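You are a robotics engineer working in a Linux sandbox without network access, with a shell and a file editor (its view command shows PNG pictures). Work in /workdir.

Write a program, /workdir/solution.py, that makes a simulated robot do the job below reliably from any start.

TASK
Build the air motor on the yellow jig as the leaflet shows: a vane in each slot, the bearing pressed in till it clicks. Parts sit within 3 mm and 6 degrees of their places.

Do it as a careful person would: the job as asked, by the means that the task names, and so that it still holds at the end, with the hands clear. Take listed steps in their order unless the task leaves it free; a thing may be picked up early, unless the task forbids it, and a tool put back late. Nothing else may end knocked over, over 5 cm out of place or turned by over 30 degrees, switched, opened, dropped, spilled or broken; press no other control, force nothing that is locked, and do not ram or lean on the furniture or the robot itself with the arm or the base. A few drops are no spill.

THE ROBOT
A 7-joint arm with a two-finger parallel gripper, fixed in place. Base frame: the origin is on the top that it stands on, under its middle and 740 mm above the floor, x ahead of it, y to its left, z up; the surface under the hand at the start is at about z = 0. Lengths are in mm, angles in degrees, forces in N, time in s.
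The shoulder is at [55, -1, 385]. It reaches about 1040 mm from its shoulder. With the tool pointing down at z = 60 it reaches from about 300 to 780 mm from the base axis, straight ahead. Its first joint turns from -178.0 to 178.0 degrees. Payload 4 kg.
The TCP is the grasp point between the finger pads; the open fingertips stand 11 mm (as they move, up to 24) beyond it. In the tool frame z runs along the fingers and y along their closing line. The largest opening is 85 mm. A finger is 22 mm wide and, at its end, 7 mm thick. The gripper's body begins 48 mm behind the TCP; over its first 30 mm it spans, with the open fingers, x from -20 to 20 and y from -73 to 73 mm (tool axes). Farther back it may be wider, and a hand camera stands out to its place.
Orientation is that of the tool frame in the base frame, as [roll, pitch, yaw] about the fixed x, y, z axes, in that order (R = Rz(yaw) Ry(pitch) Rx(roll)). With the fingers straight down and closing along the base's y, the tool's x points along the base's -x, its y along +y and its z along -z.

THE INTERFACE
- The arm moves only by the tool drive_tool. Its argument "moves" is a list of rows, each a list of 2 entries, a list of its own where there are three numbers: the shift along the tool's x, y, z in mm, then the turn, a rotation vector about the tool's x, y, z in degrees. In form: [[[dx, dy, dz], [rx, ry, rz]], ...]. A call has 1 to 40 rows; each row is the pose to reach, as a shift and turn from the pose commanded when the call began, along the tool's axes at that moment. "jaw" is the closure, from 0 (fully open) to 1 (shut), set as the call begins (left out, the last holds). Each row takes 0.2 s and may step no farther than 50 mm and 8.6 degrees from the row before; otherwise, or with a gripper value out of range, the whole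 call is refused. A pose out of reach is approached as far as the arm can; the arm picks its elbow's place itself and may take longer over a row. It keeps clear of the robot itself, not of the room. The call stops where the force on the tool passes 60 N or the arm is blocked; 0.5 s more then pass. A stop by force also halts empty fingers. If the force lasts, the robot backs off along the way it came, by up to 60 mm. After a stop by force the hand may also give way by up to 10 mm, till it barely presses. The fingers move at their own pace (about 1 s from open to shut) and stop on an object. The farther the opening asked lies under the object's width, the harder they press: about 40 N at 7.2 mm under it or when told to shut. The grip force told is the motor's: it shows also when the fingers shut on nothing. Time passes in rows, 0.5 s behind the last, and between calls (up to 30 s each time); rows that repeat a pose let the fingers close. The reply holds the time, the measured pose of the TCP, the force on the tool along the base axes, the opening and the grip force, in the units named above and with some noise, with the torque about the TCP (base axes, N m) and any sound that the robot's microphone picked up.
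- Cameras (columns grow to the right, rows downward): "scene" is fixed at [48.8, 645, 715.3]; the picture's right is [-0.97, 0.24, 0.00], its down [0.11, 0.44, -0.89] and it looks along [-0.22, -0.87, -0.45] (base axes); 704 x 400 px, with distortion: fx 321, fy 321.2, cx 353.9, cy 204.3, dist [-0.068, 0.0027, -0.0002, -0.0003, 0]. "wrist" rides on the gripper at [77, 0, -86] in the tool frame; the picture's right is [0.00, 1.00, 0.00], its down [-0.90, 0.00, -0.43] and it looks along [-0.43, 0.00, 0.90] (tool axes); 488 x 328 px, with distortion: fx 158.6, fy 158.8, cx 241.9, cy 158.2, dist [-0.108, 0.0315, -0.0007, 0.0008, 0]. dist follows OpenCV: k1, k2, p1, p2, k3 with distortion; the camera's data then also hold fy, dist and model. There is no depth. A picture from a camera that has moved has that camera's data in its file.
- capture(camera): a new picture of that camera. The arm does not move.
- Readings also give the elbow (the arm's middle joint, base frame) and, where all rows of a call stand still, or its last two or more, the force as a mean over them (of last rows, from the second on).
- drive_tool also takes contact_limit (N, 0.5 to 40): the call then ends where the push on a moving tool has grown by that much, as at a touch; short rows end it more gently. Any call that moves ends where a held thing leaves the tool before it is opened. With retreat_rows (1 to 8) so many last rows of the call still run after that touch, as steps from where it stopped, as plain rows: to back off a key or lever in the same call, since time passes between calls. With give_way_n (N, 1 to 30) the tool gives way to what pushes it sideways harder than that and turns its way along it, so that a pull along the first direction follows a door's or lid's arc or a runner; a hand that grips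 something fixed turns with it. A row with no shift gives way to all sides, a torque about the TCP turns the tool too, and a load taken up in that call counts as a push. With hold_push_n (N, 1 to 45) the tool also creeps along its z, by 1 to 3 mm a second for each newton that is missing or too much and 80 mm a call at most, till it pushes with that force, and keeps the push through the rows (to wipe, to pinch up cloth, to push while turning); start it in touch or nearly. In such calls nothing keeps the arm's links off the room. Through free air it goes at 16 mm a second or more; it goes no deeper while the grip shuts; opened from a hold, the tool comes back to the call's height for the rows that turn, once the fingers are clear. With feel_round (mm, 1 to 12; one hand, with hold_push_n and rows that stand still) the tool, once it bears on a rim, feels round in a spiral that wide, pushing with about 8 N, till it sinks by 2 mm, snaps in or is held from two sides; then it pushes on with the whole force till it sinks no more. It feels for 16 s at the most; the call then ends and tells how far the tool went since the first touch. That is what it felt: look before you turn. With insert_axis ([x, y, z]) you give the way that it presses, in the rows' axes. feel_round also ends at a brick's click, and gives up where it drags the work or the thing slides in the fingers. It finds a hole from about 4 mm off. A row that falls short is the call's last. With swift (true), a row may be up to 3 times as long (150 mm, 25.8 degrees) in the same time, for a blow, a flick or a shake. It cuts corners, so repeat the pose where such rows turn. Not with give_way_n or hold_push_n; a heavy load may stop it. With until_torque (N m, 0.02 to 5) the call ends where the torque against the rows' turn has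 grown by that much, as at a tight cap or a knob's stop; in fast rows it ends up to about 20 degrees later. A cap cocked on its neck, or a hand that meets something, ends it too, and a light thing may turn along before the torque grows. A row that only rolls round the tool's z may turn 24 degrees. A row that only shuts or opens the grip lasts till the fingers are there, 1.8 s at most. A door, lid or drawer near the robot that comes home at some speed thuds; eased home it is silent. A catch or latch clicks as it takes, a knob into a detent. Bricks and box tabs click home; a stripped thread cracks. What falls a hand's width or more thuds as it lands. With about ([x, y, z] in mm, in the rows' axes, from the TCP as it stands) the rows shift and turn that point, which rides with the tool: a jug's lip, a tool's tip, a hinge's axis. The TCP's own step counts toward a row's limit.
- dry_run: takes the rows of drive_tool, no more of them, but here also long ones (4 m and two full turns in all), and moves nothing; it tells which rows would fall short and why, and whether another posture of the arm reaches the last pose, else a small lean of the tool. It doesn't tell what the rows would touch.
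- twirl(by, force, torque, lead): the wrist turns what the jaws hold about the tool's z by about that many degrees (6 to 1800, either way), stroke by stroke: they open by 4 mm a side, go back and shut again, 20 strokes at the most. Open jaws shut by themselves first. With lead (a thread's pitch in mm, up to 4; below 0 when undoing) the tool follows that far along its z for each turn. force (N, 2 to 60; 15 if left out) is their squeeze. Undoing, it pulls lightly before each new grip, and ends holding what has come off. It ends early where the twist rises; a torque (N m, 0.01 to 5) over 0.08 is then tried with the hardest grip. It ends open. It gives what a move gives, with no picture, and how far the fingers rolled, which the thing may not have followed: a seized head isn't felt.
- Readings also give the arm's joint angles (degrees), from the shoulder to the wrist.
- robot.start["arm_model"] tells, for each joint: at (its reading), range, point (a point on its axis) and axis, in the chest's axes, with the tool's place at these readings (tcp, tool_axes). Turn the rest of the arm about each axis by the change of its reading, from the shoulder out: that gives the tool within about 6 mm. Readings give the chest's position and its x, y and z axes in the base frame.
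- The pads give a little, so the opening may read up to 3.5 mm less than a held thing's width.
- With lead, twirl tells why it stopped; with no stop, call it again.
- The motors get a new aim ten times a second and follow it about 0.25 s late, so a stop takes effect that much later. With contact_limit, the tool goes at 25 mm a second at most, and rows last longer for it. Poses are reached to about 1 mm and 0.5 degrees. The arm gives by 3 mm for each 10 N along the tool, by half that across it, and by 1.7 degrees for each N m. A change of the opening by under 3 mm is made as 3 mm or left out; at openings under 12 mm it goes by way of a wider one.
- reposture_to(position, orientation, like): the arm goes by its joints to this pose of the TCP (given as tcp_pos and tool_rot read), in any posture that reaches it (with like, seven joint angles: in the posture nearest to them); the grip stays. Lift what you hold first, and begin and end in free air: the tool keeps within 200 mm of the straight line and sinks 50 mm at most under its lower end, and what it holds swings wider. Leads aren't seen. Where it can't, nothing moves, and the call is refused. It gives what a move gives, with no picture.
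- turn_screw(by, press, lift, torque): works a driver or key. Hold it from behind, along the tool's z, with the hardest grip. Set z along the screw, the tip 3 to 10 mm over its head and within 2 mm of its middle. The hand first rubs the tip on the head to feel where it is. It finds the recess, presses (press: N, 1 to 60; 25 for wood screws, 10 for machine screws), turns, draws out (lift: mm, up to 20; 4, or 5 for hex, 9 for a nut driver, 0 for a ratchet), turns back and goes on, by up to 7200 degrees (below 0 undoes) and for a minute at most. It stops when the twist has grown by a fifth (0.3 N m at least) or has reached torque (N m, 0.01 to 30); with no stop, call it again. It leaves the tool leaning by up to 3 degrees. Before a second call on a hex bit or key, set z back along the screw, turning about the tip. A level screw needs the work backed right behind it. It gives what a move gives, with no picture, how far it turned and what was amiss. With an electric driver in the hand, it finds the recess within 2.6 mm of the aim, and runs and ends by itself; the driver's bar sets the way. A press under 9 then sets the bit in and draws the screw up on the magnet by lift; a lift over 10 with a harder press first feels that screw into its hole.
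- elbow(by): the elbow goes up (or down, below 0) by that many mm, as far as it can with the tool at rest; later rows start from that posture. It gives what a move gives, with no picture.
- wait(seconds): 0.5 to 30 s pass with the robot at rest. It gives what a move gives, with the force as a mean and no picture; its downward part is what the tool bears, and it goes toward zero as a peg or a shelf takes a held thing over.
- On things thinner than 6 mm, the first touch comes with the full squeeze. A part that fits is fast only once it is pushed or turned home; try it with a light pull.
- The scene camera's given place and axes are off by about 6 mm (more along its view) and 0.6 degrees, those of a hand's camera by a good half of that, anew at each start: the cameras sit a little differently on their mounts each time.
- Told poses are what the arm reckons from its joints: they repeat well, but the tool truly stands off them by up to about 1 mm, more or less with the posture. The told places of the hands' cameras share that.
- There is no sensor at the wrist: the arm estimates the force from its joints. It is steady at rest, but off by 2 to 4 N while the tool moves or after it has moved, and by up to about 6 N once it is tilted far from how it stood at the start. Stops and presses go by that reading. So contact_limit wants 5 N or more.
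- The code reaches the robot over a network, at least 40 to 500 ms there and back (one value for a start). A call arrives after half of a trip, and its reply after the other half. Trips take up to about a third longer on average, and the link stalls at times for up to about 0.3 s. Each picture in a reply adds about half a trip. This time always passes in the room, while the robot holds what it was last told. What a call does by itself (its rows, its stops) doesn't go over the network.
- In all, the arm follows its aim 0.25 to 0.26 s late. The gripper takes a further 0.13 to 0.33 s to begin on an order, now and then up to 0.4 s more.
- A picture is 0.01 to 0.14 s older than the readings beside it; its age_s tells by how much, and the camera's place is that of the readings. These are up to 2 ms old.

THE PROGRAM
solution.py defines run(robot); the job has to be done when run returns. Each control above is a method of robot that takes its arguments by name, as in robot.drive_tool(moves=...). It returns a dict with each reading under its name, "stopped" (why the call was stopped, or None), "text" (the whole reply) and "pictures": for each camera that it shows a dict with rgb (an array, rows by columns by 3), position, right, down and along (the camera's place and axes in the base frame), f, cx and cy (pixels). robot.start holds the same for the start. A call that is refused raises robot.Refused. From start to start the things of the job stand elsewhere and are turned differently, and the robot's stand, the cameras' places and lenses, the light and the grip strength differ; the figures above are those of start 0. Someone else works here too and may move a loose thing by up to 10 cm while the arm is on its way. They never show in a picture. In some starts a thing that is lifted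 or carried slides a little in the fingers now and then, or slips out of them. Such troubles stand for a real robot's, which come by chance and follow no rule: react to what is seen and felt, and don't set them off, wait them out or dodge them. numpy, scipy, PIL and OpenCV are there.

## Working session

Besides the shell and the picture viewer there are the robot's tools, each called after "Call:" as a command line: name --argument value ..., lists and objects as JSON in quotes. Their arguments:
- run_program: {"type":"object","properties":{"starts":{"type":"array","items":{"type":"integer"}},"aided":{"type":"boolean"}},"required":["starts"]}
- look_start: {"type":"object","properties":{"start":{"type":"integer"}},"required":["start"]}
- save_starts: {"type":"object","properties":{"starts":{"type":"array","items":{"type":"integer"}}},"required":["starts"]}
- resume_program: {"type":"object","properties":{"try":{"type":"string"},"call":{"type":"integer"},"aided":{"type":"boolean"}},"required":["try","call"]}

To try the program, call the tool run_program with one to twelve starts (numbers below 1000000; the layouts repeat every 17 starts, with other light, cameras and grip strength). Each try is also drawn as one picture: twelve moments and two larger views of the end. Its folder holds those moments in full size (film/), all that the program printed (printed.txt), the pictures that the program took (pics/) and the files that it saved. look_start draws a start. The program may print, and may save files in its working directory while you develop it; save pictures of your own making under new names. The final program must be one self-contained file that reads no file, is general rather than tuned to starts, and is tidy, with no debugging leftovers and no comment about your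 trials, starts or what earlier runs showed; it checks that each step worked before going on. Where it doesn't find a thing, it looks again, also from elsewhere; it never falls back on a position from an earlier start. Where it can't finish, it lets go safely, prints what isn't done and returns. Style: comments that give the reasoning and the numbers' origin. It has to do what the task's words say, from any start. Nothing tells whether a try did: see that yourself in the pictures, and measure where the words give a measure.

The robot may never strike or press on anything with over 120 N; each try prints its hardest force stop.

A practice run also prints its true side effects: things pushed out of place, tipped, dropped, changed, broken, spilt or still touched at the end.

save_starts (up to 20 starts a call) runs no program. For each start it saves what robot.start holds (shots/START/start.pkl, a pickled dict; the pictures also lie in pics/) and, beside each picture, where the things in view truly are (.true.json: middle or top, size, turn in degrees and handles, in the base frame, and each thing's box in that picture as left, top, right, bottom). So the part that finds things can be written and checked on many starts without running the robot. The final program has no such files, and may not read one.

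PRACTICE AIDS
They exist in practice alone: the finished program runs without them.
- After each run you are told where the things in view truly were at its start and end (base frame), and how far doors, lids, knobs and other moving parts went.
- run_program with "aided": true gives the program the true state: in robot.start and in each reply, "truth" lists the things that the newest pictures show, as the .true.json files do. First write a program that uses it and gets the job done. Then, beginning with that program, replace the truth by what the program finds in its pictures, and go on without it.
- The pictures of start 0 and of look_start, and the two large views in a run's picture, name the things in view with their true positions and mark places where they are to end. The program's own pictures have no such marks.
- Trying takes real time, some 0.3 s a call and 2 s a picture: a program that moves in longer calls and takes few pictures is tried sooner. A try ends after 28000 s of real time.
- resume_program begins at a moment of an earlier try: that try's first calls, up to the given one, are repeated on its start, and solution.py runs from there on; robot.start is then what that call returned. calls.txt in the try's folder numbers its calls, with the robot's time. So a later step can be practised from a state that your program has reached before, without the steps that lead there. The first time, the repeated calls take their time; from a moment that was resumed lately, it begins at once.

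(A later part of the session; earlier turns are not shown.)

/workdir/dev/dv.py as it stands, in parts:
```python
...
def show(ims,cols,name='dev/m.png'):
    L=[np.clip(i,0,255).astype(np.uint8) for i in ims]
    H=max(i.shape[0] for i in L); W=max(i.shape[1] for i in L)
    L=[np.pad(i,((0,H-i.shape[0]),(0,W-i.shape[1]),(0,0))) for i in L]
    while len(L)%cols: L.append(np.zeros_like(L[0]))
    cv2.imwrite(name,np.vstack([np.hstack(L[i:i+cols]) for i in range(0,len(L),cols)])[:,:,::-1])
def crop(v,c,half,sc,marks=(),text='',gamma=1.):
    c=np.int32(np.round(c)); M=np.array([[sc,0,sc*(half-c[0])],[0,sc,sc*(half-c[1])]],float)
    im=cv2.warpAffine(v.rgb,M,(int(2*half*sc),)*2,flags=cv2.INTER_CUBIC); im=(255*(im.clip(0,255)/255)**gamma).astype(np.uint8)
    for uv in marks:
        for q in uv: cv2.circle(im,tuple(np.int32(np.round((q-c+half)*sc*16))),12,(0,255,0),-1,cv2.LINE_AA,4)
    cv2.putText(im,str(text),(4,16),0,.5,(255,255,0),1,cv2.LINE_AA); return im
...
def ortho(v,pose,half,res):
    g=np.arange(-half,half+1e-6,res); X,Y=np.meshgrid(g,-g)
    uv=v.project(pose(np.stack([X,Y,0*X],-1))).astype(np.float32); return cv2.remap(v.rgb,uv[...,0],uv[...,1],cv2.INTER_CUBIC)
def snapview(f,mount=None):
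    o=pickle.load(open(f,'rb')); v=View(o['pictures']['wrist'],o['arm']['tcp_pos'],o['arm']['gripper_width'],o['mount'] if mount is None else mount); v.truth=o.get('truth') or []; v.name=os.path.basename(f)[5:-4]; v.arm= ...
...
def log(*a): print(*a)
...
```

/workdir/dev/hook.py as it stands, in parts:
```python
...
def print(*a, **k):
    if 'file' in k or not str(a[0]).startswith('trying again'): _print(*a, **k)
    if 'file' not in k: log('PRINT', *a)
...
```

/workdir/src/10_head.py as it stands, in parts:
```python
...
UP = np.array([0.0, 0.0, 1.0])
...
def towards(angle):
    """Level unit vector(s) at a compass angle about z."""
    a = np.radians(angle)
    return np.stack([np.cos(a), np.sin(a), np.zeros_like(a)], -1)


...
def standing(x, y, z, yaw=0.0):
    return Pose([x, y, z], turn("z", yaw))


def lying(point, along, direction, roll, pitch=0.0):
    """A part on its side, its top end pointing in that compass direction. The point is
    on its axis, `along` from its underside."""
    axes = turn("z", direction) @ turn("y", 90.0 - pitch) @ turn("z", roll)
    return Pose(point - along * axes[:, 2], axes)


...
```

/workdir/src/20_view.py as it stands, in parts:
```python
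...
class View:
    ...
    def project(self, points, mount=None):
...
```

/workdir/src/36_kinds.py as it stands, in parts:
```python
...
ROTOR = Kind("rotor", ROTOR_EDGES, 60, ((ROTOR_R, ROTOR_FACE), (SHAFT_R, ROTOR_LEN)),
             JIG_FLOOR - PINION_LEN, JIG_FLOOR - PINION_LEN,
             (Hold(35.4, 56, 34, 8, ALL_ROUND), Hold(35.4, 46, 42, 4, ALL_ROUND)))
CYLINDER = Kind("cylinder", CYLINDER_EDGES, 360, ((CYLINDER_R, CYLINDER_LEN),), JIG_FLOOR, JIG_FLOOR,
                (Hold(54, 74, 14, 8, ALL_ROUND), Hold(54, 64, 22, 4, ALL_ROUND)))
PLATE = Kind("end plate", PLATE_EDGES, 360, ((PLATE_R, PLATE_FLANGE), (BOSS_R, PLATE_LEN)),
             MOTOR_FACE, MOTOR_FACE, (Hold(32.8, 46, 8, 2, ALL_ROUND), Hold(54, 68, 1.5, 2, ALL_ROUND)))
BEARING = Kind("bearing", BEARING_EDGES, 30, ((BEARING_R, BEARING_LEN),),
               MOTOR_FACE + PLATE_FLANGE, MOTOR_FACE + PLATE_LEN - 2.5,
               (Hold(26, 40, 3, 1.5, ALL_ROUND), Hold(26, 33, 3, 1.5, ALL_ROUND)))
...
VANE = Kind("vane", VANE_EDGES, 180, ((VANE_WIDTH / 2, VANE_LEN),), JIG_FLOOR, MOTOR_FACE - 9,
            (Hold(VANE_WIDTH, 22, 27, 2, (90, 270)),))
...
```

Call:
run_program --starts '[0,2,5,7,10,11,12,16]' --aided true

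```text
start 0: the program ran to its end; ended at 319 s after 148 calls; force stops 0; side effects: none; picture: runs/027_start0/film.png
truly, at the start (base frame, mm): slotted rotor middle [591.0, -326.0, 38.0], turned -67.0 degrees; motor cylinder middle [387.0, -353.0, 19.0], turned 144.0 degrees; end plate middle [528.0, -187.0, 8.0], turned -117.0 degrees; rotor bearing middle [443.0, -565.0, 4.0], turned -164.0 degrees
truly, at the end (base frame, mm): slotted rotor middle [271.0, -351.0, 18.0], turned 120.0 degrees; motor cylinder middle [466.0, -145.0, 27.0], turned 154.0 degrees; fibre vane middle [552.0, -405.0, 25.0], turned 41.0 degrees; end plate middle [389.0, -378.0, 8.0], turned -88.0 degrees; rotor bearing middle [578.0, -167.0, 4.0], turned 104.0 degrees; leaflet middle [705.0, -115.0, 133.0], turned -41.0 degrees; rotor block middle [354.0, -71.0, 15.0], turned -45.0 degrees; vane rack middle [612.0, -472.0, 10.0], turned -49.0 degrees

start 2: the program ran to its end; ended at 296 s after 146 calls; force stops 0; side effects: none; picture: runs/027_start2/film.png
truly, at the start (base frame, mm): slotted rotor middle [335.0, -153.0, 46.0], turned 58.0 degrees; motor cylinder middle [251.0, -203.0, 19.0], turned 54.0 degrees; fibre vane middle [545.0, -257.0, 25.0], turned 46.0 degrees; fibre vane middle [571.0, -282.0, 25.0], turned 46.0 degrees; fibre vane middle [597.0, -307.0, 25.0], turned 46.0 degrees; fibre vane middle [623.0, -332.0, 25.0], turned 46.0 degrees; fibre vane middle [649.0, -357.0, 25.0], turned 46.0 degrees; end plate middle [366.0, -316.0, 8.0], turned 174.0 degrees; rotor bearing middle [533.0, -64.0, 4.0], turned -141.0 degrees; vane rack middle [584.0, -295.0, 10.0], turned -44.0 degrees
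truly, at the end (base frame, mm): slotted rotor middle [252.0, -261.0, 18.0], turned 78.0 degrees; motor cylinder middle [474.0, -194.0, 23.0], turned 98.0 degrees; fibre vane middle [519.0, -232.0, 25.0], turned 46.0 degrees; fibre vane middle [545.0, -257.0, 25.0], turned 46.0 degrees; fibre vane middle [571.0, -282.0, 25.0], turned 46.0 degrees; fibre vane middle [597.0, -307.0, 25.0], turned 46.0 degrees; fibre vane middle [623.0, -332.0, 25.0], turned 46.0 degrees; fibre vane middle [649.0, -357.0, 25.0], turned 46.0 degrees; end plate middle [412.0, -263.0, 13.0], turned -73.0 degrees; rotor bearing middle [543.0, -341.0, 4.0], turned 137.0 degrees; vane rack middle [584.0, -295.0, 10.0], turned -44.0 degrees; rotor block middle [283.0, 0.0, 15.0], turned -45.0 degrees; leaflet middle [538.0, 120.0, 133.0], turned -43.0 degrees

start 5: the program ran to its end; ended at 272 s after 116 calls; force stops 0; side effects: none; picture: runs/027_start5/film.png
truly, at the start (base frame, mm): slotted rotor middle [326.0, -293.0, 38.0], turned 115.0 degrees; motor cylinder middle [469.0, -137.0, 19.0], turned 68.0 degrees; fibre vane middle [523.0, -403.0, 25.0], turned 70.0 degrees; fibre vane middle [557.0, -415.0, 25.0], turned 70.0 degrees; fibre vane middle [590.0, -428.0, 25.0], turned 70.0 degrees; fibre vane middle [624.0, -440.0, 25.0], turned 70.0 degrees; fibre vane middle [658.0, -453.0, 25.0], turned 70.0 degrees; fibre vane middle [692.0, -465.0, 25.0], turned 70.0 degrees; end plate middle [360.0, -382.0, 8.0], turned 68.0 degrees; rotor bearing middle [638.0, -315.0, 4.0], turned 116.0 degrees; leaflet middle [730.0, -142.0, 133.0], turned -49.0 degrees; rotor block middle [354.0, -71.0, 15.0], turned -45.0 degrees
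truly, at the end (base frame, mm):

start 7: the program ran to its end; ended at 269 s after 135 calls; force stops 0; side effects: none; picture: runs/027_start7/film.png
truly, at the start (base frame, mm): slotted rotor middle [524.0, -175.0, 38.0], turned 174.0 degrees; motor cylinder middle [238.0, -251.0, 19.0], turned 65.0 degrees; end plate middle [362.0, -421.0, 8.0], turned 121.0 degrees; rotor bearing middle [572.0, -283.0, 4.0], turned -173.0 degrees; vane rack middle [635.0, -431.0, 10.0], turned -20.0 degrees; leaflet middle [736.0, -155.0, 133.0], turned -43.0 degrees; rotor block middle [354.0, -71.0, 15.0], turned -45.0 degrees
truly, at the end (base frame, mm): slotted rotor middle [527.0, -257.0, 38.0], turned -177.0 degrees; motor cylinder middle [291.0, -292.0, 27.0], turned -115.0 degrees; fibre vane middle [550.0, -400.0, 25.0], turned 70.0 degrees; fibre vane middle [584.0, -413.0, 25.0], turned 70.0 degrees; fibre vane middle [685.0, -449.0, 25.0], turned 70.0 degrees; fibre vane middle [719.0, -462.0, 25.0], turned 70.0 degrees; end plate middle [367.0, -269.0, 8.0], turned 149.0 degrees; rotor bearing middle [572.0, -283.0, 4.0], turned -173.0 degrees; leaflet middle [736.0, -155.0, 133.0], turned -43.0 degrees; vane rack middle [635.0, -431.0, 10.0], turned -20.0 degrees; rotor block middle [354.0, -71.0, 15.0], turned -45.0 degrees

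start 10: the program ran to its end; ended at 295 s after 137 calls; force stops 0; side effects: none; picture: runs/027_start10/film.png
truly, at the start (base frame, mm): slotted rotor middle [335.0, -148.0, 38.0], turned 55.0 degrees; motor cylinder middle [436.0, -39.0, 19.0], turned -163.0 degrees; fibre vane middle [350.0, -279.0, 25.0], turned 73.0 degrees; fibre vane middle [385.0, -289.0, 25.0], turned 73.0 degrees; fibre vane middle [419.0, -300.0, 25.0], turned 73.0 degrees; fibre vane middle [453.0, -310.0, 25.0], turned 73.0 degrees; fibre vane middle [488.0, -321.0, 25.0], turned 73.0 degrees; fibre vane middle [522.0, -331.0, 25.0], turned 73.0 degrees; end plate middle [563.0, -155.0, 8.0], turned 38.0 degrees; rotor bearing middle [668.0, -355.0, 4.0], turned -27.0 degrees; vane rack middle [436.0, -305.0, 10.0], turned -17.0 degrees; leaflet middle [705.0, 39.0, 133.0], turned -43.0 degrees; rotor block middle [318.0, 35.0, 15.0], turned -45.0 degrees
truly, at the end (base frame, mm): slotted rotor middle [492.0, -152.0, 38.0], turned 90.0 degrees; motor cylinder middle [437.0, -350.0, 29.0], turned 116.0 degrees; end plate middle [563.0, -155.0, 8.0], turned 38.0 degrees; rotor bearing middle [507.0, -45.0, 4.0], turned 169.0 degrees; leaflet middle [705.0, 39.0, 133.0], turned -43.0 degrees; rotor block middle [318.0, 35.0, 15.0], turned -45.0 degrees; vane rack middle [437.0, -304.0, 10.0], turned -17.0 degrees

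start 11: the program ran to its end; ended at 300 s after 148 calls; force stops 0; side effects: none; picture: runs/027_start11/film.png
truly, at the start (base frame, mm): slotted rotor middle [451.0, 175.0, 38.0], turned 68.0 degrees; motor cylinder middle [291.0, -107.0, 19.0], turned -58.0 degrees; fibre vane middle [590.0, -10.0, 25.0], turned 90.0 degrees; fibre vane middle [626.0, -10.0, 25.0], turned 90.0 degrees; fibre vane middle [662.0, -10.0, 25.0], turned 90.0 degrees; fibre vane middle [698.0, -10.0, 25.0], turned 90.0 degrees; fibre vane middle [734.0, -10.0, 25.0], turned 90.0 degrees; end plate middle [792.0, 176.0, 8.0], turned -160.0 degrees; rotor bearing middle [668.0, -120.0, 4.0], turned 109.0 degrees; leaflet middle [501.0, 369.0, 133.0], turned 4.0 degrees; rotor block middle [250.0, 100.0, 15.0], turned 0.0 degrees; vane rack middle [680.0, -10.0, 10.0], turned 0.0 degrees
truly, at the end (base frame, mm): slotted rotor middle [426.0, -101.0, 18.0], turned 120.0 degrees; motor cylinder middle [449.0, 193.0, 27.0], turned 32.0 degrees; fibre vane middle [590.0, -10.0, 25.0], turned 90.0 degrees; fibre vane middle [626.0, -10.0, 25.0], turned 90.0 degrees; fibre vane middle [662.0, -10.0, 25.0], turned 90.0 degrees; end plate middle [383.0, -187.0, 8.0], turned 123.0 degrees; rotor bearing middle [518.0, -145.0, 4.0], turned 128.0 degrees; vane rack middle [680.0, -10.0, 10.0], turned 0.0 degrees; rotor block middle [250.0, 100.0, 15.0], turned 0.0 degrees

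start 12: the program ran to its end; ended at 341 s after 141 calls; force stops 0; side effects: none; picture: runs/027_start12/film.png
truly, at the start (base frame, mm): slotted rotor middle [597.0, -254.0, 38.0], turned 72.0 degrees; motor cylinder middle [273.0, -223.0, 19.0], turned -160.0 degrees; fibre vane middle [511.0, -388.0, 25.0], turned 55.0 degrees; fibre vane middle [541.0, -408.0, 25.0], turned 55.0 degrees; fibre vane middle [570.0, -429.0, 25.0], turned 55.0 degrees; fibre vane middle [600.0, -449.0, 25.0], turned 55.0 degrees; fibre vane middle [630.0, -470.0, 25.0], turned 55.0 degrees; fibre vane middle [659.0, -490.0, 25.0], turned 55.0 degrees; end plate middle [484.0, -317.0, 8.0], turned -133.0 degrees; rotor bearing middle [413.0, -400.0, 4.0], turned -133.0 degrees; vane rack middle [585.0, -439.0, 10.0], turned -35.0 degrees
truly, at the end (base frame, mm): slotted rotor middle [511.0, -135.0, 18.0], turned -12.0 degrees; motor cylinder middle [409.0, -53.0, 19.0], turned -164.0 degrees; fibre vane middle [511.0, -388.0, 25.0], turned 55.0 degrees; fibre vane middle [541.0, -408.0, 25.0], turned 55.0 degrees; fibre vane middle [570.0, -429.0, 25.0], turned 55.0 degrees; fibre vane middle [600.0, -449.0, 25.0], turned 55.0 degrees; fibre vane middle [630.0, -470.0, 25.0], turned 55.0 degrees; fibre vane middle [659.0, -490.0, 25.0], turned 55.0 degrees; end plate middle [567.0, -291.0, 8.0], turned -125.0 degrees; rotor bearing middle [325.0, -307.0, 4.0], turned 17.0 degrees; rotor block middle [318.0, -35.0, 15.0], turned -45.0 degrees; vane rack middle [585.0, -439.0, 10.0], turned -35.0 degrees; leaflet middle [629.0, -4.0, 133.0], turned -48.0 degrees

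start 16: the program ran to its end; ended at 319 s after 139 calls; force stops 0; side effects: none; picture: runs/027_start16/film.png
truly, at the start (base frame, mm): slotted rotor middle [408.0, -248.0, 38.0], turned -111.0 degrees; motor cylinder middle [371.0, -131.0, 19.0], turned -104.0 degrees; fibre vane middle [583.0, -305.0, 25.0], turned 49.0 degrees; fibre vane middle [610.0, -328.0, 25.0], turned 49.0 degrees; fibre vane middle [637.0, -352.0, 25.0], turned 49.0 degrees; fibre vane middle [664.0, -375.0, 25.0], turned 49.0 degrees; fibre vane middle [691.0, -399.0, 25.0], turned 49.0 degrees; fibre vane middle [719.0, -423.0, 25.0], turned 49.0 degrees; end plate middle [646.0, -67.0, 8.0], turned 38.0 degrees; rotor bearing middle [542.0, -476.0, 4.0], turned -69.0 degrees; rotor block middle [424.0, 0.0, 15.0], turned -45.0 degrees; leaflet middle [819.0, -4.0, 133.0], turned -44.0 degrees
truly, at the end (base frame, mm): slotted rotor middle [540.0, -279.0, 18.0], turned -60.0 degrees; motor cylinder middle [477.0, -364.0, 27.0], turned -117.0 degrees; fibre vane middle [585.0, -307.0, 25.0], turned 49.0 degrees; fibre vane middle [638.0, -353.0, 25.0], turned 49.0 degrees; fibre vane middle [666.0, -377.0, 25.0], turned 49.0 degrees; fibre vane middle [693.0, -400.0, 25.0], turned 49.0 degrees; fibre vane middle [720.0, -424.0, 25.0], turned 49.0 degrees; end plate middle [463.0, -124.0, 14.0], turned -1.0 degrees; rotor bearing middle [590.0, -51.0, 4.0], turned 80.0 degrees; rotor block middle [424.0, 0.0, 15.0], turned -45.0 degrees; leaflet middle [819.0, -4.0, 133.0], turned -44.0 degrees; vane rack middle [652.0, -365.0, 10.0], turned -41.0 degrees
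```

```bash
cd /workdir && grep -h "CASE\|lost\|short" runs/027_*/log.txt | cut -c1-130 | tr '\n' ';' | sed 's/CASE //g'; cat >> dev/dv.py <<'E'
KINDS={k.name:k for k in (ROTOR,CYLINDER,PLATE,BEARING,VANE)}
TN={'rotor': 'slotted rotor', 'cylinder': 'motor cylinder', 'end plate': 'end plate', 'bearing': 'rotor bearing', 'vane': 'fibre vane'}
def odd_cases(pat='runs/027_*'):
    out=[]
    for d in sorted(glob.glob(pat)):
        for l in open(d+'/log.txt'):
            m=re.match(r'\[(\d+)\] CASE ([a-z ]+) \[.*\] (\d+) (\d+)',l)
            if m and int(m[4]):
                V=[snapview(glob.glob(f'{d}/snap_{n:03d}*')[0]) for n in range(int(m[1])-int(m[4])+1,int(m[1])+1)]
                T=[t for v in V for t in v.truth if t['name']==TN[m[2]]]
                if T: out.append((d[9:],KINDS[m[2]],V,T[0]))
    return out
E
cat > dev/t30.py <<'E'
exec(open('dev/dv.py').read())
ims=[]
for n,k,V,t in sorted(odd_cases(),key=lambda c:c[1].name):
    if t['tilt']>3:
        h=24 if k is BEARING else 48
        ims+=[crop(v,v.project(t['centre']),h,80/h,text='%s %d'%(n[5:],t['tilt']),gamma=.8) for v in V]
show(ims,9); print(t)
E
python3 dev/t30.py
```

```text
[42] rotor [ -60. -197.   18.] 90 3;[45] cylinder [-68.  87.  27.] 90 3;[48] end plate [  43. -132.    8.] 0 3;[51] bearing [ 27. 151.   4.] 0 3;[26] lost end plate cannot unpack non-iterable NoneType object;[40] rotor [56. 50. 38.] 0 3;[43] cylinder [ 157. -129.   29.] 26 3;[46] end plate [109.  98.   8.] 0 3;[49] bearing [ -8. 137.   4.] 0 3;[41] rotor [ -24. -141.   18.] 90 3;[44] cylinder [ -1. 153.  27.] 90 3;[47] end plate [ -68. -227.    8.] 0 3;[50] bearing [  67. -185.    4.] 0 3;[26] lost end plate the fingers didn't shut on the end plate;[40] rotor [  7. 127.  18.] 90 3;[43] cylinder [-123.  113.   19.] 180 3;[46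] end plate [157.  56.   8.] 0 3;[49] bearing [  -3. -126.    4.] 0 3;[41] rotor [ 79. -56.  18.] 90 3;[44] cylinder [  95. -160.   27.] 90 3;[47] end plate [-85.  -0.  14.] 14 3;[50] bearing [-47. 141.   4.] 0 3;[41] rotor [ -37. -146.   18.] 90 3;[44] cylinder [73. 58. 23.] 9 3;[47] end plate [ 77. -35.  13.] 12 3;[50] bearing [225.   3.   4.] 180 3;[29] lost bearing cannot unpack non-iterable NoneType object;[40] rotor [55. 51. 38.] 0 3;[43] cylinder [ -87. -141.   27.] 90 3;[46] end plate [-50. -71.   8.] 0 3;[49] bearing [105.  64.   4.] 0 3;{'name': 'slotted rotor', 'centre': [527.0, -257.0, 38.0], 'size': [36.0, 36.0, 76.0], 'yaw': -177.0, 'tilt': 0, 'foot_top_z': [0.0, 76.0]}
```

View /workdir/dev/m.png

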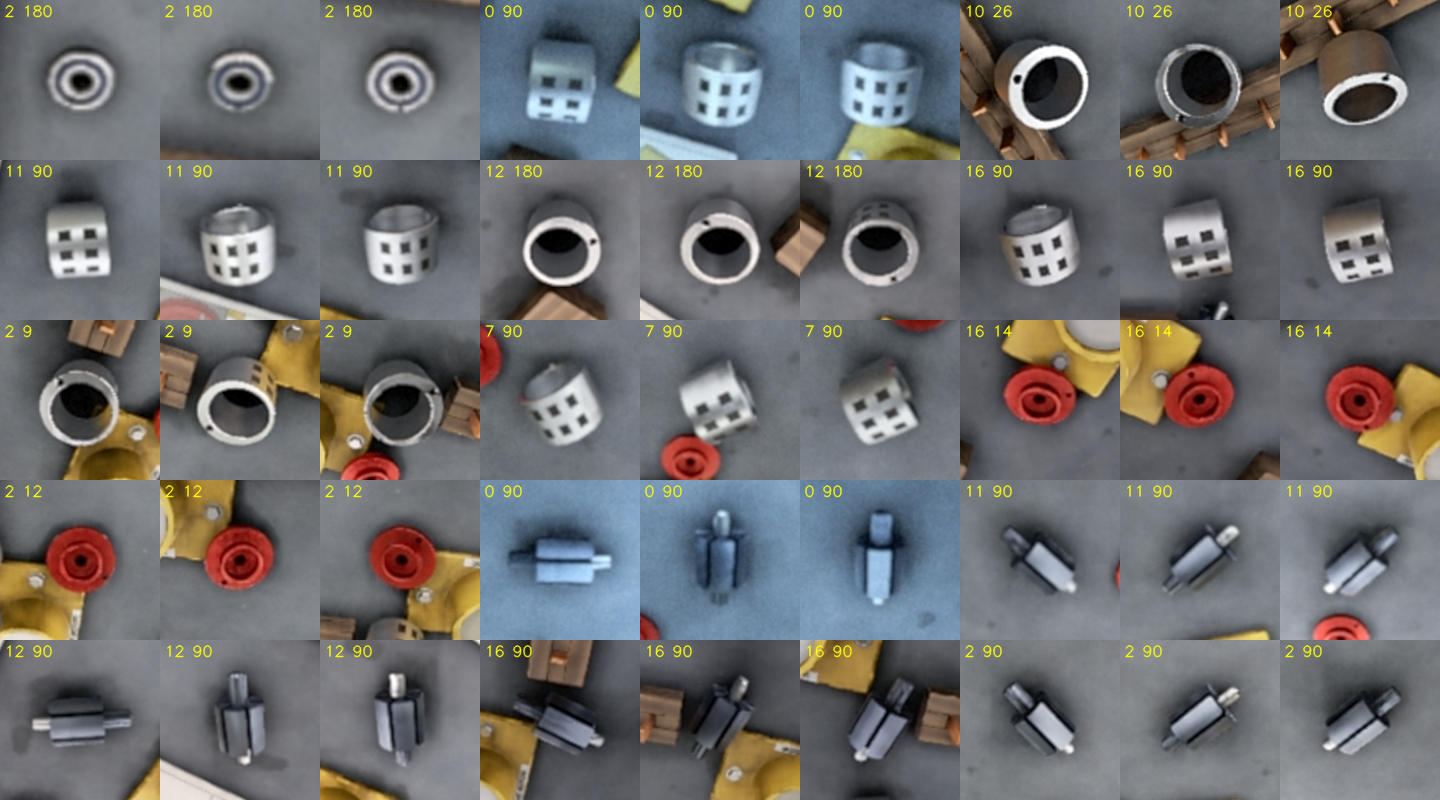

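```bash
cd /workdir && cat > dev/t31.py <<'E'
exec(open('dev/dv.py').read())
ims=[]
for d,ns,c in (('025_start3',(80,81),(199.1,-409.2)),('026_start4',(66,67),(486.4,-39.3)),('026_start6',(45,46),(334.6,-158.4))):
    for n in ns:
        v=snapview(glob.glob(f'runs/{d}/snap_{n:03d}*')[0]); ims.append(ortho(v,standing(*c,15),36,.3))
for n,k,V,t in odd_cases():
    if k is CYLINDER and t['tilt']==90:
        best=None
        for a in np.arange(0,180,2.):   # axis direction: the one that makes the unwrapped views agree best
            P=lying(np.array(t['centre']),19,a,0); A,Z=np.meshgrid(np.arange(120,240.1,.5),np.arange(-5,43.1,.25))
            pts=P(27*towards(A)+Z[...,None]*UP); U=[cv2.remap(v.rgb,*np.float32(v.project(pts[::4,::4])).transpose(2,0,1),cv2.INTER_LINEAR)[...,2] for v in V]
            u=np.mean(U,0); s=np.abs(np.diff(u.mean(1))).sum()
            if best is None or s>best[0]: best=(s,a,pts)
        ims.append(np.mean([cv2.remap(v.rgb,*np.float32(v.project(best[2])).transpose(2,0,1),cv2.INTER_CUBIC) for v in V],0)); print(n,best[1],t['yaw'])
show(ims,6)
E
python3 dev/t31.py
```

```text
start0 64.0 154.0
start11 122.0 32.0
start16 152.0 -117.0
start7 154.0 -115.0
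```

View /workdir/dev/m.png

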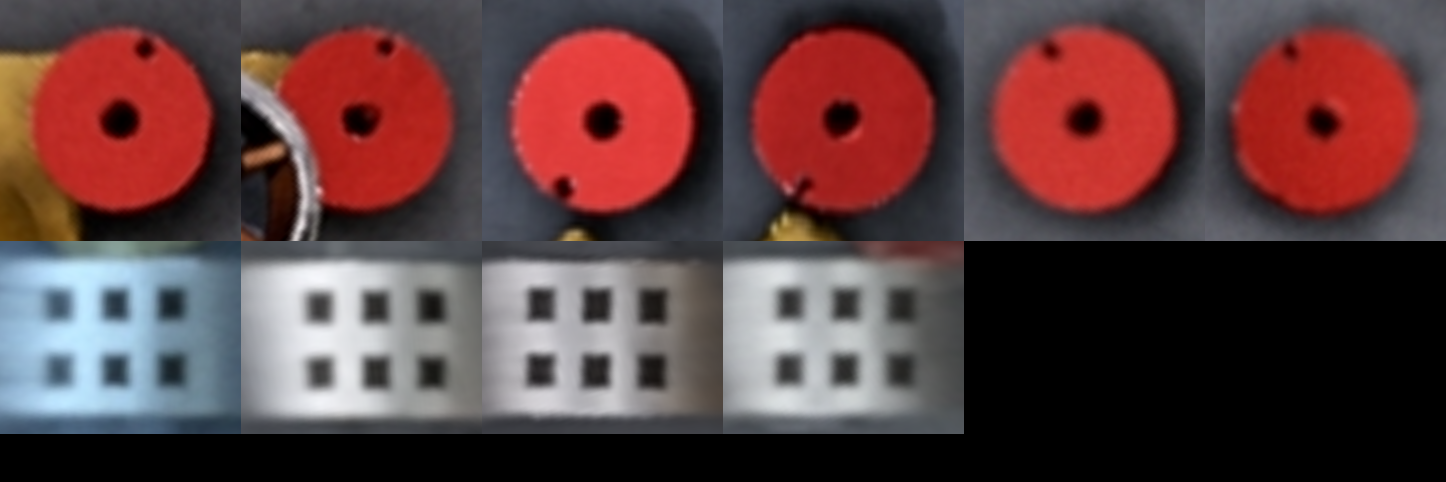

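```bash
cd /workdir && wc -l src/*.py && cat src/10_head.py src/20_view.py
```

```text
  159 src/10_head.py
  274 src/20_view.py
   94 src/30_jig.py
   67 src/35_parts.py
  181 src/36_kinds.py
   98 src/37_chart.py
  174 src/40_arm.py
   56 src/50_setup.py
  226 src/60_bench.py
  394 src/70_job.py
 1723 total
"""Builds the air motor on the yellow jig, in the leaflet's order: rotor, cylinder,
six vanes, end plate, bearing.

Everything is found with the hand camera. Its mount is off by several millimetres,
so it is first calibrated on the jig. Parts are then measured by fitting their edges,
on the bench and again in the fingers, and each one is felt into place.
Lengths are in mm, angles in degrees, forces in N.
"""
from collections import namedtuple
from dataclasses import dataclass
from functools import lru_cache

import cv2
import numpy as np
from scipy import ndimage
from scipy.spatial.transform import Rotation

# The jig, measured by touch and from close pictures. Its x runs along the base plate,
# its y to the back of the bench; the dowel pin stands in front, on the label's side.
JIG_HALF = (65.3, 42.2)
JIG_BASE_TOP = 8.0
JIG_FLOOR = 42.0            # the grey plate that the motor stands on
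JIG_RIM_TOP, JIG_RIM_R = 47.0, 33.0
PIN_AT, PIN_TOP = 23.0, 92.0

# The parts, from close pictures. Each has its origin in the middle of its underside,
# z up and, if it has a dowel hole, that hole at y = -PIN_AT like the jig's pin.
ROTOR_R, PINION_LEN, ROTOR_FACE, ROTOR_LEN = 17.7, 22.0, 60.0, 76.0
SLOT_WIDTH, SHAFT_R = 4.0, 5.0
CYLINDER_R, CYLINDER_LEN, BORE_R, BORE_SHIFT = 27.0, 38.0, 21.0, 2.4
PLATE_R, BOSS_R, PLATE_FLANGE, PLATE_LEN = 27.0, 16.4, 7.0, 15.0
BEARING_R, BEARING_LEN = 13.0, 8.0
VANE_WIDTH, VANE_THICK, VANE_LEN = 10.0, 3.0, 38.0
VANE_PLACE = 12.7           # a vane's middle from the rotor's axis, when flush with its side
RACK_HALF, RACK_TOP, RACK_PITCH, RACK_FLOOR = (110.0, 20.0), 19.0, 36.0, 6.0
BLOCK_HALF, BLOCK_TOP = (40.0, 35.0), 29.0      # a wooden block that the job doesn't need
MOTOR_FACE = JIG_FLOOR + CYLINDER_LEN   # top of rotor body, vanes and cylinder when home
MOTOR_TOP = JIG_FLOOR - PINION_LEN + ROTOR_LEN

# The robot, from its description and its arm model.
STAND_R = 125.0             # its round foot, from pictures
JAW_SPAN = 85.0
FINGER_HALF = 11.0
CAMERA_AT = np.array([77.0, 0.0, -86.0])
CAMERA_AXES = np.array([[0.0, 1.0, 0.0], [-0.9023, 0.0, -0.431], [-0.431, 0.0, 0.9023]])
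UP = np.array([0.0, 0.0, 1.0])


class Trouble(Exception):
    """A step did not work out; the message says what was seen or felt."""


class Missed(Trouble):
    """The fingers didn't get hold of a part."""


# ---------------------------------------------------------------- geometry

def turn(axis, angle):
    return Rotation.from_euler(axis, angle, degrees=True).as_matrix()


def wrap(angle, period=360.0):
    return (angle + period / 2) % period - period / 2


def towards(angle):
    """Level unit vector(s) at a compass angle about z."""
    a = np.radians(angle)
    return np.stack([np.cos(a), np.sin(a), np.zeros_like(a)], -1)


def bearing_of(vector):
    return float(np.degrees(np.arctan2(vector[1], vector[0])))


def apart(a, b):
    """Level distance between two points."""
    return float(np.hypot(a[0] - b[0], a[1] - b[1]))


class Pose:
    """A place p and axes R; `a @ b` chains poses, `a(points)` maps points."""

    def __init__(self, p=(0.0, 0.0, 0.0), R=np.eye(3)):
        self.p, self.R = np.array(p, float), R

    def __matmul__(self, other):
        return Pose(self.p + self.R @ other.p, self.R @ other.R)

    def __call__(self, points):
        return np.asarray(points, float) @ self.R.T + self.p

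    def inverse(self):
        return Pose(-self.R.T @ self.p, self.R.T)

    def shifted(self, by):
        return Pose(self.p + by, self.R)

    def at_height(self, z):
        return Pose([self.p[0], self.p[1], z], self.R)

    @property
    def yaw(self):
        return bearing_of(self.R[:, 0])


def standing(x, y, z, yaw=0.0):
    return Pose([x, y, z], turn("z", yaw))


def lying(point, along, direction, roll, pitch=0.0):
    """A part on its side, its top end pointing in that compass direction. The point is
    on its axis, `along` from its underside."""
    axes = turn("z", direction) @ turn("y", 90.0 - pitch) @ turn("z", roll)
    return Pose(point - along * axes[:, 2], axes)


def is_lying(pose):
    return pose.R[2, 2] < 0.5


def hand(p, heading, tilt=0.0):
    """The tool pointing down, its camera looking towards `heading`. A positive tilt,
    about the closing line, leans the wrist that way and brings the camera over the TCP."""
    return Pose(p, turn("z", heading) @ turn("y", tilt) @ np.diag([-1.0, 1.0, -1.0]))


def heading_and_tilt(pose):
    heading = bearing_of(pose.R[:, 1]) - 90.0
    fingers = pose.R[:, 2]
    return heading, float(np.degrees(np.arctan2(-fingers @ towards(heading), -fingers[2])))


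def tip_reach(opening):
    """How far the fingertips stand beyond the TCP. They swing on 57 mm links;
    the curve matches touches on the bench at five openings to 0.2 mm."""
    swing = np.arcsin((opening / 2 - 5.4) / 57.15)
    return 24.3 - 57.15 * (1 - np.cos(swing)) * 0.975


def hand_boxes(opening):
    """The gripper as boxes (low corner, high corner) in the tool frame: its body, and on
    each side the fingertip, the finger, its knuckle and the outer link that bulges above it."""
    half, tip = opening / 2, tip_reach(opening)
    boxes = [((-20, -40, -78), (20, 40, -48)), ((-38, -42, -110), (38, 42, -72))]
    for low, high in (((-FINGER_HALF, half, tip - 10), (FINGER_HALF, half + 7, tip)),
                      ((-FINGER_HALF, half, tip - 38), (FINGER_HALF, half + 14, tip - 10)),
                      ((-18, half, -60), (18, half + 32, tip - 36)),
                      ((-12, half, -100), (12, 66 + half / 5, -42))):
        boxes.append((low, high))
        boxes.append(((low[0], -high[1], low[2]), (high[0], -low[1], high[2])))
    return boxes


def corners(low, high):
    return np.array([[x, y, z] for x in (low[0], high[0]) for y in (low[1], high[1])
                     for z in (low[2], high[2])], float)


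# ---------------------------------------------------------------- pictures

def channels_of(colours):
    r, g, b = np.moveaxis(colours, -1, 0)
    return {"r": r, "b": b, "grey": (r + g + b) / 3,
            "yellow": np.minimum(r, g) - b, "red": r - g, "warm": r - b, "cool": 1.5 * b - r}


class View:
    """A picture of the hand camera with the tool's pose at that moment."""

    def __init__(self, picture, tcp, opening, mount):
        axes = np.array([picture["right"], picture["down"], picture["along"]], float)
        # The camera's axes are told with more decimals than the tool's angles.
        self.tool = Pose(tcp, Rotation.from_matrix(axes.T @ CAMERA_AXES).as_matrix())
        self.opening = opening
        self.focal = np.array([picture["f"], picture["fy"]], float)
        self.centre = np.array([picture["cx"], picture["cy"]], float)
        self.dist = np.array(picture["dist"], float)
        self.rgb = picture["rgb"].astype(np.float32)
        self.set_mount(mount)
        # Most of what lies straight under the camera is bench. Scaling each colour to make
        # that a grey of 100 takes out the exposure and the colour cast.
        eye = self.camera().p
        grid = np.linspace(-0.8, 0.8, 40) * eye[2]
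        pixels = self.project([[eye[0] + x, eye[1] + y, 0.0] for x in grid for y in grid])
        columns, rows = np.int32(pixels[self.shows(pixels)]).T
        colours = self.rgb[rows, columns]
        usual = np.abs(np.log((colours + 1) / (np.median(colours, 0) + 1))).max(1).argsort()
        bench = np.median(colours[usual[:len(usual) // 2]], 0)
        self.colours = np.float32(self.rgb * (100.0 / np.maximum(bench, 20.0)))
        self.channels = channels_of(self.colours)

    def set_mount(self, mount):
        """Takes the mount's error (shift and turn in the tool frame) into account
        and works out which pixels the gripper hides."""
        self.mount = np.array(mount, float)
        self.clear = np.ones(self.rgb.shape[:2], np.uint8)
        self.clear[:3] = self.clear[-3:] = self.clear[:, :3] = self.clear[:, -3:] = 0
        for low, high in hand_boxes(self.opening):
            self.ignore(self.tool(corners(low, high)))

    def ignore(self, points):
        """Strikes out the pixels of what lies between these points."""
        pixels = self.project(points).clip(-2000, 2000)
        cv2.fillConvexPoly(self.clear, cv2.convexHull(np.int32(pixels.round())), 0)

    def camera(self, mount=None):
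        mount = self.mount if mount is None else mount
        twist = Rotation.from_rotvec(mount[3:], degrees=True).as_matrix()
        return self.tool @ Pose(CAMERA_AT + mount[:3], twist @ CAMERA_AXES.T)

    def project(self, points, mount=None):
        camera = self.camera(mount)
        q = (np.asarray(points, float) - camera.p) @ camera.R
        # Points behind the camera are sent far outside the picture.
        depth = np.maximum(q[..., 2], 0.2 * np.hypot(q[..., 0], q[..., 1]) + 1e-6)
        x, y = q[..., 0] / depth, q[..., 1] / depth
        k1, k2, p1, p2, k3 = self.dist
        r2 = x * x + y * y
        radial = 1 + r2 * (k1 + r2 * (k2 + r2 * k3))
        return np.stack([x * radial + 2 * p1 * x * y + p2 * (r2 + 2 * x * x),
                         y * radial + 2 * p2 * x * y + p1 * (r2 + 2 * y * y)],
                        -1) * self.focal + self.centre

    def on_level(self, pixels, z):
        """The points at height z that these pixels show."""
        matrix = np.array([[self.focal[0], 0, self.centre[0]],
                           [0, self.focal[1], self.centre[1]], [0, 0, 1]])
        flat = cv2.undistortPointsIter(np.asarray(pixels, float).reshape(-1, 1, 2), matrix,
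                                       self.dist, None, None, (3, 40, 1e-8)).reshape(-1, 2)
        camera = self.camera()
        rays = np.c_[flat, np.ones(len(flat))] @ camera.R.T
        return camera.p + rays * ((z - camera.p[2]) / np.minimum(rays[:, 2], -1e-3))[:, None]

    def sample(self, channel, pixels, order=1):
        return ndimage.map_coordinates(self.channels[channel], [pixels[..., 1], pixels[..., 0]],
                                       order=order, mode="nearest")

    def shows(self, pixels):
        return ndimage.map_coordinates(self.clear, [pixels[..., 1], pixels[..., 0]], order=0) > 0

    def values(self, channel, points):
        """The channel at these points of the room; NaN where the picture doesn't show them."""
        pixels = self.project(points)
        return np.where(self.shows(pixels), self.sample(channel, pixels), np.nan)


# An edge of a model: its points, the unit vectors across and along it, the channel it shows
# in, whether that channel rises (1) or falls (-1) across it or does either (0), and a rule
# `seen(points, across, eye)` for which points a camera at `eye` sees (all in the model's frame).
Edge = namedtuple("Edge", "points across along channel sign seen")
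FEWEST_POINTS = 30      # a model that shows fewer edge points than this scores less


def always(points, across, eye):
    return np.ones(len(points), bool)


def facing(points, across, eye):
    """The edge's outside is turned to the camera."""
    return ((eye - points) * across).sum(1) > 0


def turned_away(points, across, eye):
    return ~facing(points, across, eye)


def grazing(points, across, eye):
    """The line of sight touches a round side here, to within 3 degrees."""
    sight = (eye - points)[:, :2]
    return np.abs((sight * across[:, :2]).sum(1)) < 0.053 * np.linalg.norm(sight, axis=1)


def outline(points, across, eye):
    """Of the two faces of a box that meet at the edge, the camera sees just one."""
    return np.where(across == 0, 1.0, across * (eye - points)).prod(1) < 0


def ring(radius, z, channel, sign, seen=always, centre=(0.0, 0.0)):
    count = int(np.clip(3 * radius, 14, 60))
    across = towards(np.arange(count) * 360.0 / count)
    return Edge(radius * across + [centre[0], centre[1], z], across, np.cross(UP, across),
                channel, sign, seen)


def line(start, end, across, count, channel, sign, seen=always):
    start, end = np.array(start, float), np.array(end, float)
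    along = (end - start) / np.linalg.norm(end - start)
    return Edge(np.linspace(start, end, count), np.tile(np.array(across, float), (count, 1)),
                np.tile(along, (count, 1)), channel, sign, seen)


def joined(edges):
    """Edges of the same kind as one."""
    return Edge(*(np.vstack([edge[k] for edge in edges]) for k in range(3)), *edges[0][3:])


def flank(radius, low, high, channel, sign):
    """The two straight sides of an upright cylinder's outline."""
    return joined([line(radius * out + low * UP, radius * out + high * UP, out,
                        int((high - low) / 3) + 2, channel, sign, grazing)
                   for out in towards(np.arange(0.0, 360.0, 6.0))])


def frame(half_x, half_y, z, channel, spacing, centre=(0.0, 0.0)):
    """The sides of a level rectangle that stands out in the channel."""
    half, sides = np.array([half_x, half_y, 0.0]), []
    for out in towards(np.arange(0.0, 360.0, 90.0)):
        middle, run = [centre[0], centre[1], z] + out * half, 0.75 * np.cross(UP, out) * half
        sides.append(line(middle - run, middle + run, out,
                          int(2 * np.linalg.norm(run) / spacing) + 1, channel, -1))
    return joined(sides)


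def box(half_x, half_y, height, channel, spacing):
    """The outline of an upright box that stands out in the channel."""
    half, edges = np.array([half_x, half_y, height / 2]), []
    for along in np.eye(3):
        for s, t in ((1, 1), (1, -1), (-1, 1), (-1, -1)):
            out = s * np.roll(along, 1) + t * np.roll(along, 2)
            middle, run = (UP + out) * half, 0.75 * along * half
            edges.append(line(middle - run, middle + run, out,
                              int(2 * np.linalg.norm(run) / spacing) + 1, channel, -1, outline))
    return joined(edges)


def edge_in_view(view, edge, pose):
    """An edge's pixels, their unit normals in the picture, and which of them can be seen."""
    pixels = view.project(pose(edge.points))
    along = view.project(pose(edge.points + 0.1 * edge.along)) - pixels
    across = view.project(pose(edge.points + 0.1 * edge.across)) - pixels
    normals = along[:, ::-1] * [1, -1] / (np.linalg.norm(along, axis=1, keepdims=True) + 1e-12)
    normals *= np.where((normals * across).sum(1) < 0, -1, 1)[:, None]
    eye = pose.inverse()(view.camera().p)
    seen = (edge.seen(edge.points, edge.across, eye)
            & view.shows(pixels + 1.5 * normals) & view.shows(pixels - 1.5 * normals))
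    return pixels, normals, seen


def edge_strength(view, model, pose, shifts, span=1.0):
    """How well the model's edges show when it is moved by each of the shifts: the mean
    step over 2 * span pixels. The root keeps a few very strong steps from deciding."""
    total, count = np.zeros(len(shifts)), 0
    for edge in model:
        _, normals, seen = edge_in_view(view, edge, pose)
        pixels = view.project(pose(edge.points[seen])[None] + shifts[:, None])
        step = (view.sample(edge.channel, pixels + span * normals[seen])
                - view.sample(edge.channel, pixels - span * normals[seen]))
        step = step * edge.sign if edge.sign else np.abs(step)
        total += (np.sign(step) * np.sqrt(np.abs(step)) * view.shows(pixels)).sum(1)
        count += seen.sum()
    return total / max(count, FEWEST_POINTS)


def scan(views, model, poses, reach, step, span=1.0, axes=np.eye(3)[:2]):
    """The best of these poses, each shifted by up to `reach` along two axes, and its strength."""
    offsets = np.arange(-reach, reach + step / 2, step)
    shifts = np.array([[u, v] for u in offsets for v in offsets]) @ axes
    best, best_strength = None, -np.inf
    for pose in poses:
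        strength = np.mean([edge_strength(view, model, pose, shifts, span) for view in views], 0)
        if strength.max() > best_strength:
            best, best_strength = pose.shifted(shifts[strength.argmax()]), strength.max()
    return best, float(best_strength)


def find_edges(view, model, pose, width):
    """Looks for the steepest step within `width` pixels across each visible edge point.
    Gives the model points that found one, its place and normal, and how many were tried."""
    offsets = np.arange(-width - 0.5, width + 0.51, 0.25)
    found, tried = [], 0
    for edge in model:
        pixels, normals, seen = edge_in_view(view, edge, pose)
        points, pixels, normals = edge.points[seen], pixels[seen], normals[seen]
        tried += len(points)
        profile = view.sample(edge.channel, pixels[:, None] + offsets[:, None] * normals[:, None])
        slope = profile[:, 4:] - profile[:, :-4]       # over one pixel
        slope = slope * edge.sign if edge.sign else np.abs(slope)
        peak = slope.argmax(1)
        top = slope.max(1, keepdims=True)
        # The middle of the peak's upper half is steadier than its very top.
        near = np.abs(np.arange(slope.shape[1]) - peak[:, None]) <= 4
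        weight = np.maximum(slope - 0.6 * top, 0) * near + 1e-9
        offset = (weight * offsets[2:-2]).sum(1) / weight.sum(1)
        good = (peak > 0) & (peak < slope.shape[1] - 1) & (top[:, 0] > 4.0)    # above the grain
        found.append(np.c_[points, pixels + offset[:, None] * normals, normals][good])
    found = np.vstack(found)
    return found[:, :3], found[:, 3:5], found[:, 5:], tried


def solve(misses, start, prior, spread):
    """Robust Gauss-Newton: makes misses(x), in pixels, small while x stays within about
    `spread` of `prior`. Edges are found to about 0.3 pixel; larger misses count less."""
    x, spread = np.array(start, float), np.array(spread, float)
    for _ in range(6):
        miss = misses(x)
        slopes = np.stack([(misses(x + 0.01 * unit) - miss) / 0.01 for unit in np.eye(len(x))], 1)
        weight = 1 / (0.4 ** 2 + miss ** 2)
        x -= np.linalg.solve((slopes.T * weight) @ slopes + np.diag(spread ** -2.0),
                             (slopes.T * weight) @ miss + (x - prior) / spread ** 2)
    return x


def fit(views, model, pose_of, spread, widths=(2.5, 1.5, 1.2)):
    """Fits pose_of(x), from x = 0, to the views' edges. Gives the pose and the share of
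    the visible edge points that have a step within 0.7 pixel of them."""
    x = prior = np.zeros(len(spread))
    for width in widths:
        found = [find_edges(view, model, pose_of(x), width) for view in views]

        def misses(y):
            pose = pose_of(y)
            return np.concatenate([((view.project(pose(points)) - pixels) * normals).sum(1)
                                   for view, (points, pixels, normals, _) in zip(views, found)])
        x = solve(misses, x, prior, spread)
    tried = max(sum(f[3] for f in found), FEWEST_POINTS * len(views))
    return pose_of(x), float((np.abs(misses(x)) < 0.7).sum() / tried)


def fit_standing(views, model, pose, rise=0.01, spin=10.0, widths=(2.5, 1.5, 1.2)):
    """Fits the place and yaw of a thing that keeps its lean; `rise` and `spin` are how far
    its height and its yaw may be off."""
    return fit(views, model, lambda x: Pose(pose.p + x[:3], turn("z", x[3]) @ pose.R),
               (5.0, 5.0, rise, spin), widths)


def fit_free(views, model, pose, pivot, shift=(5.0, 5.0, 5.0), swing=(10.0, 10.0, 10.0)):
    """Fits shifts along the thing's own axes, and turns about them at the height `pivot`."""
    lever = Pose(pivot * UP)
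    return fit(views, model, lambda x: pose @ lever @ Pose(
        x[:3], Rotation.from_rotvec(x[3:], degrees=True).as_matrix()) @ lever.inverse(),
        np.r_[shift, swing])
```

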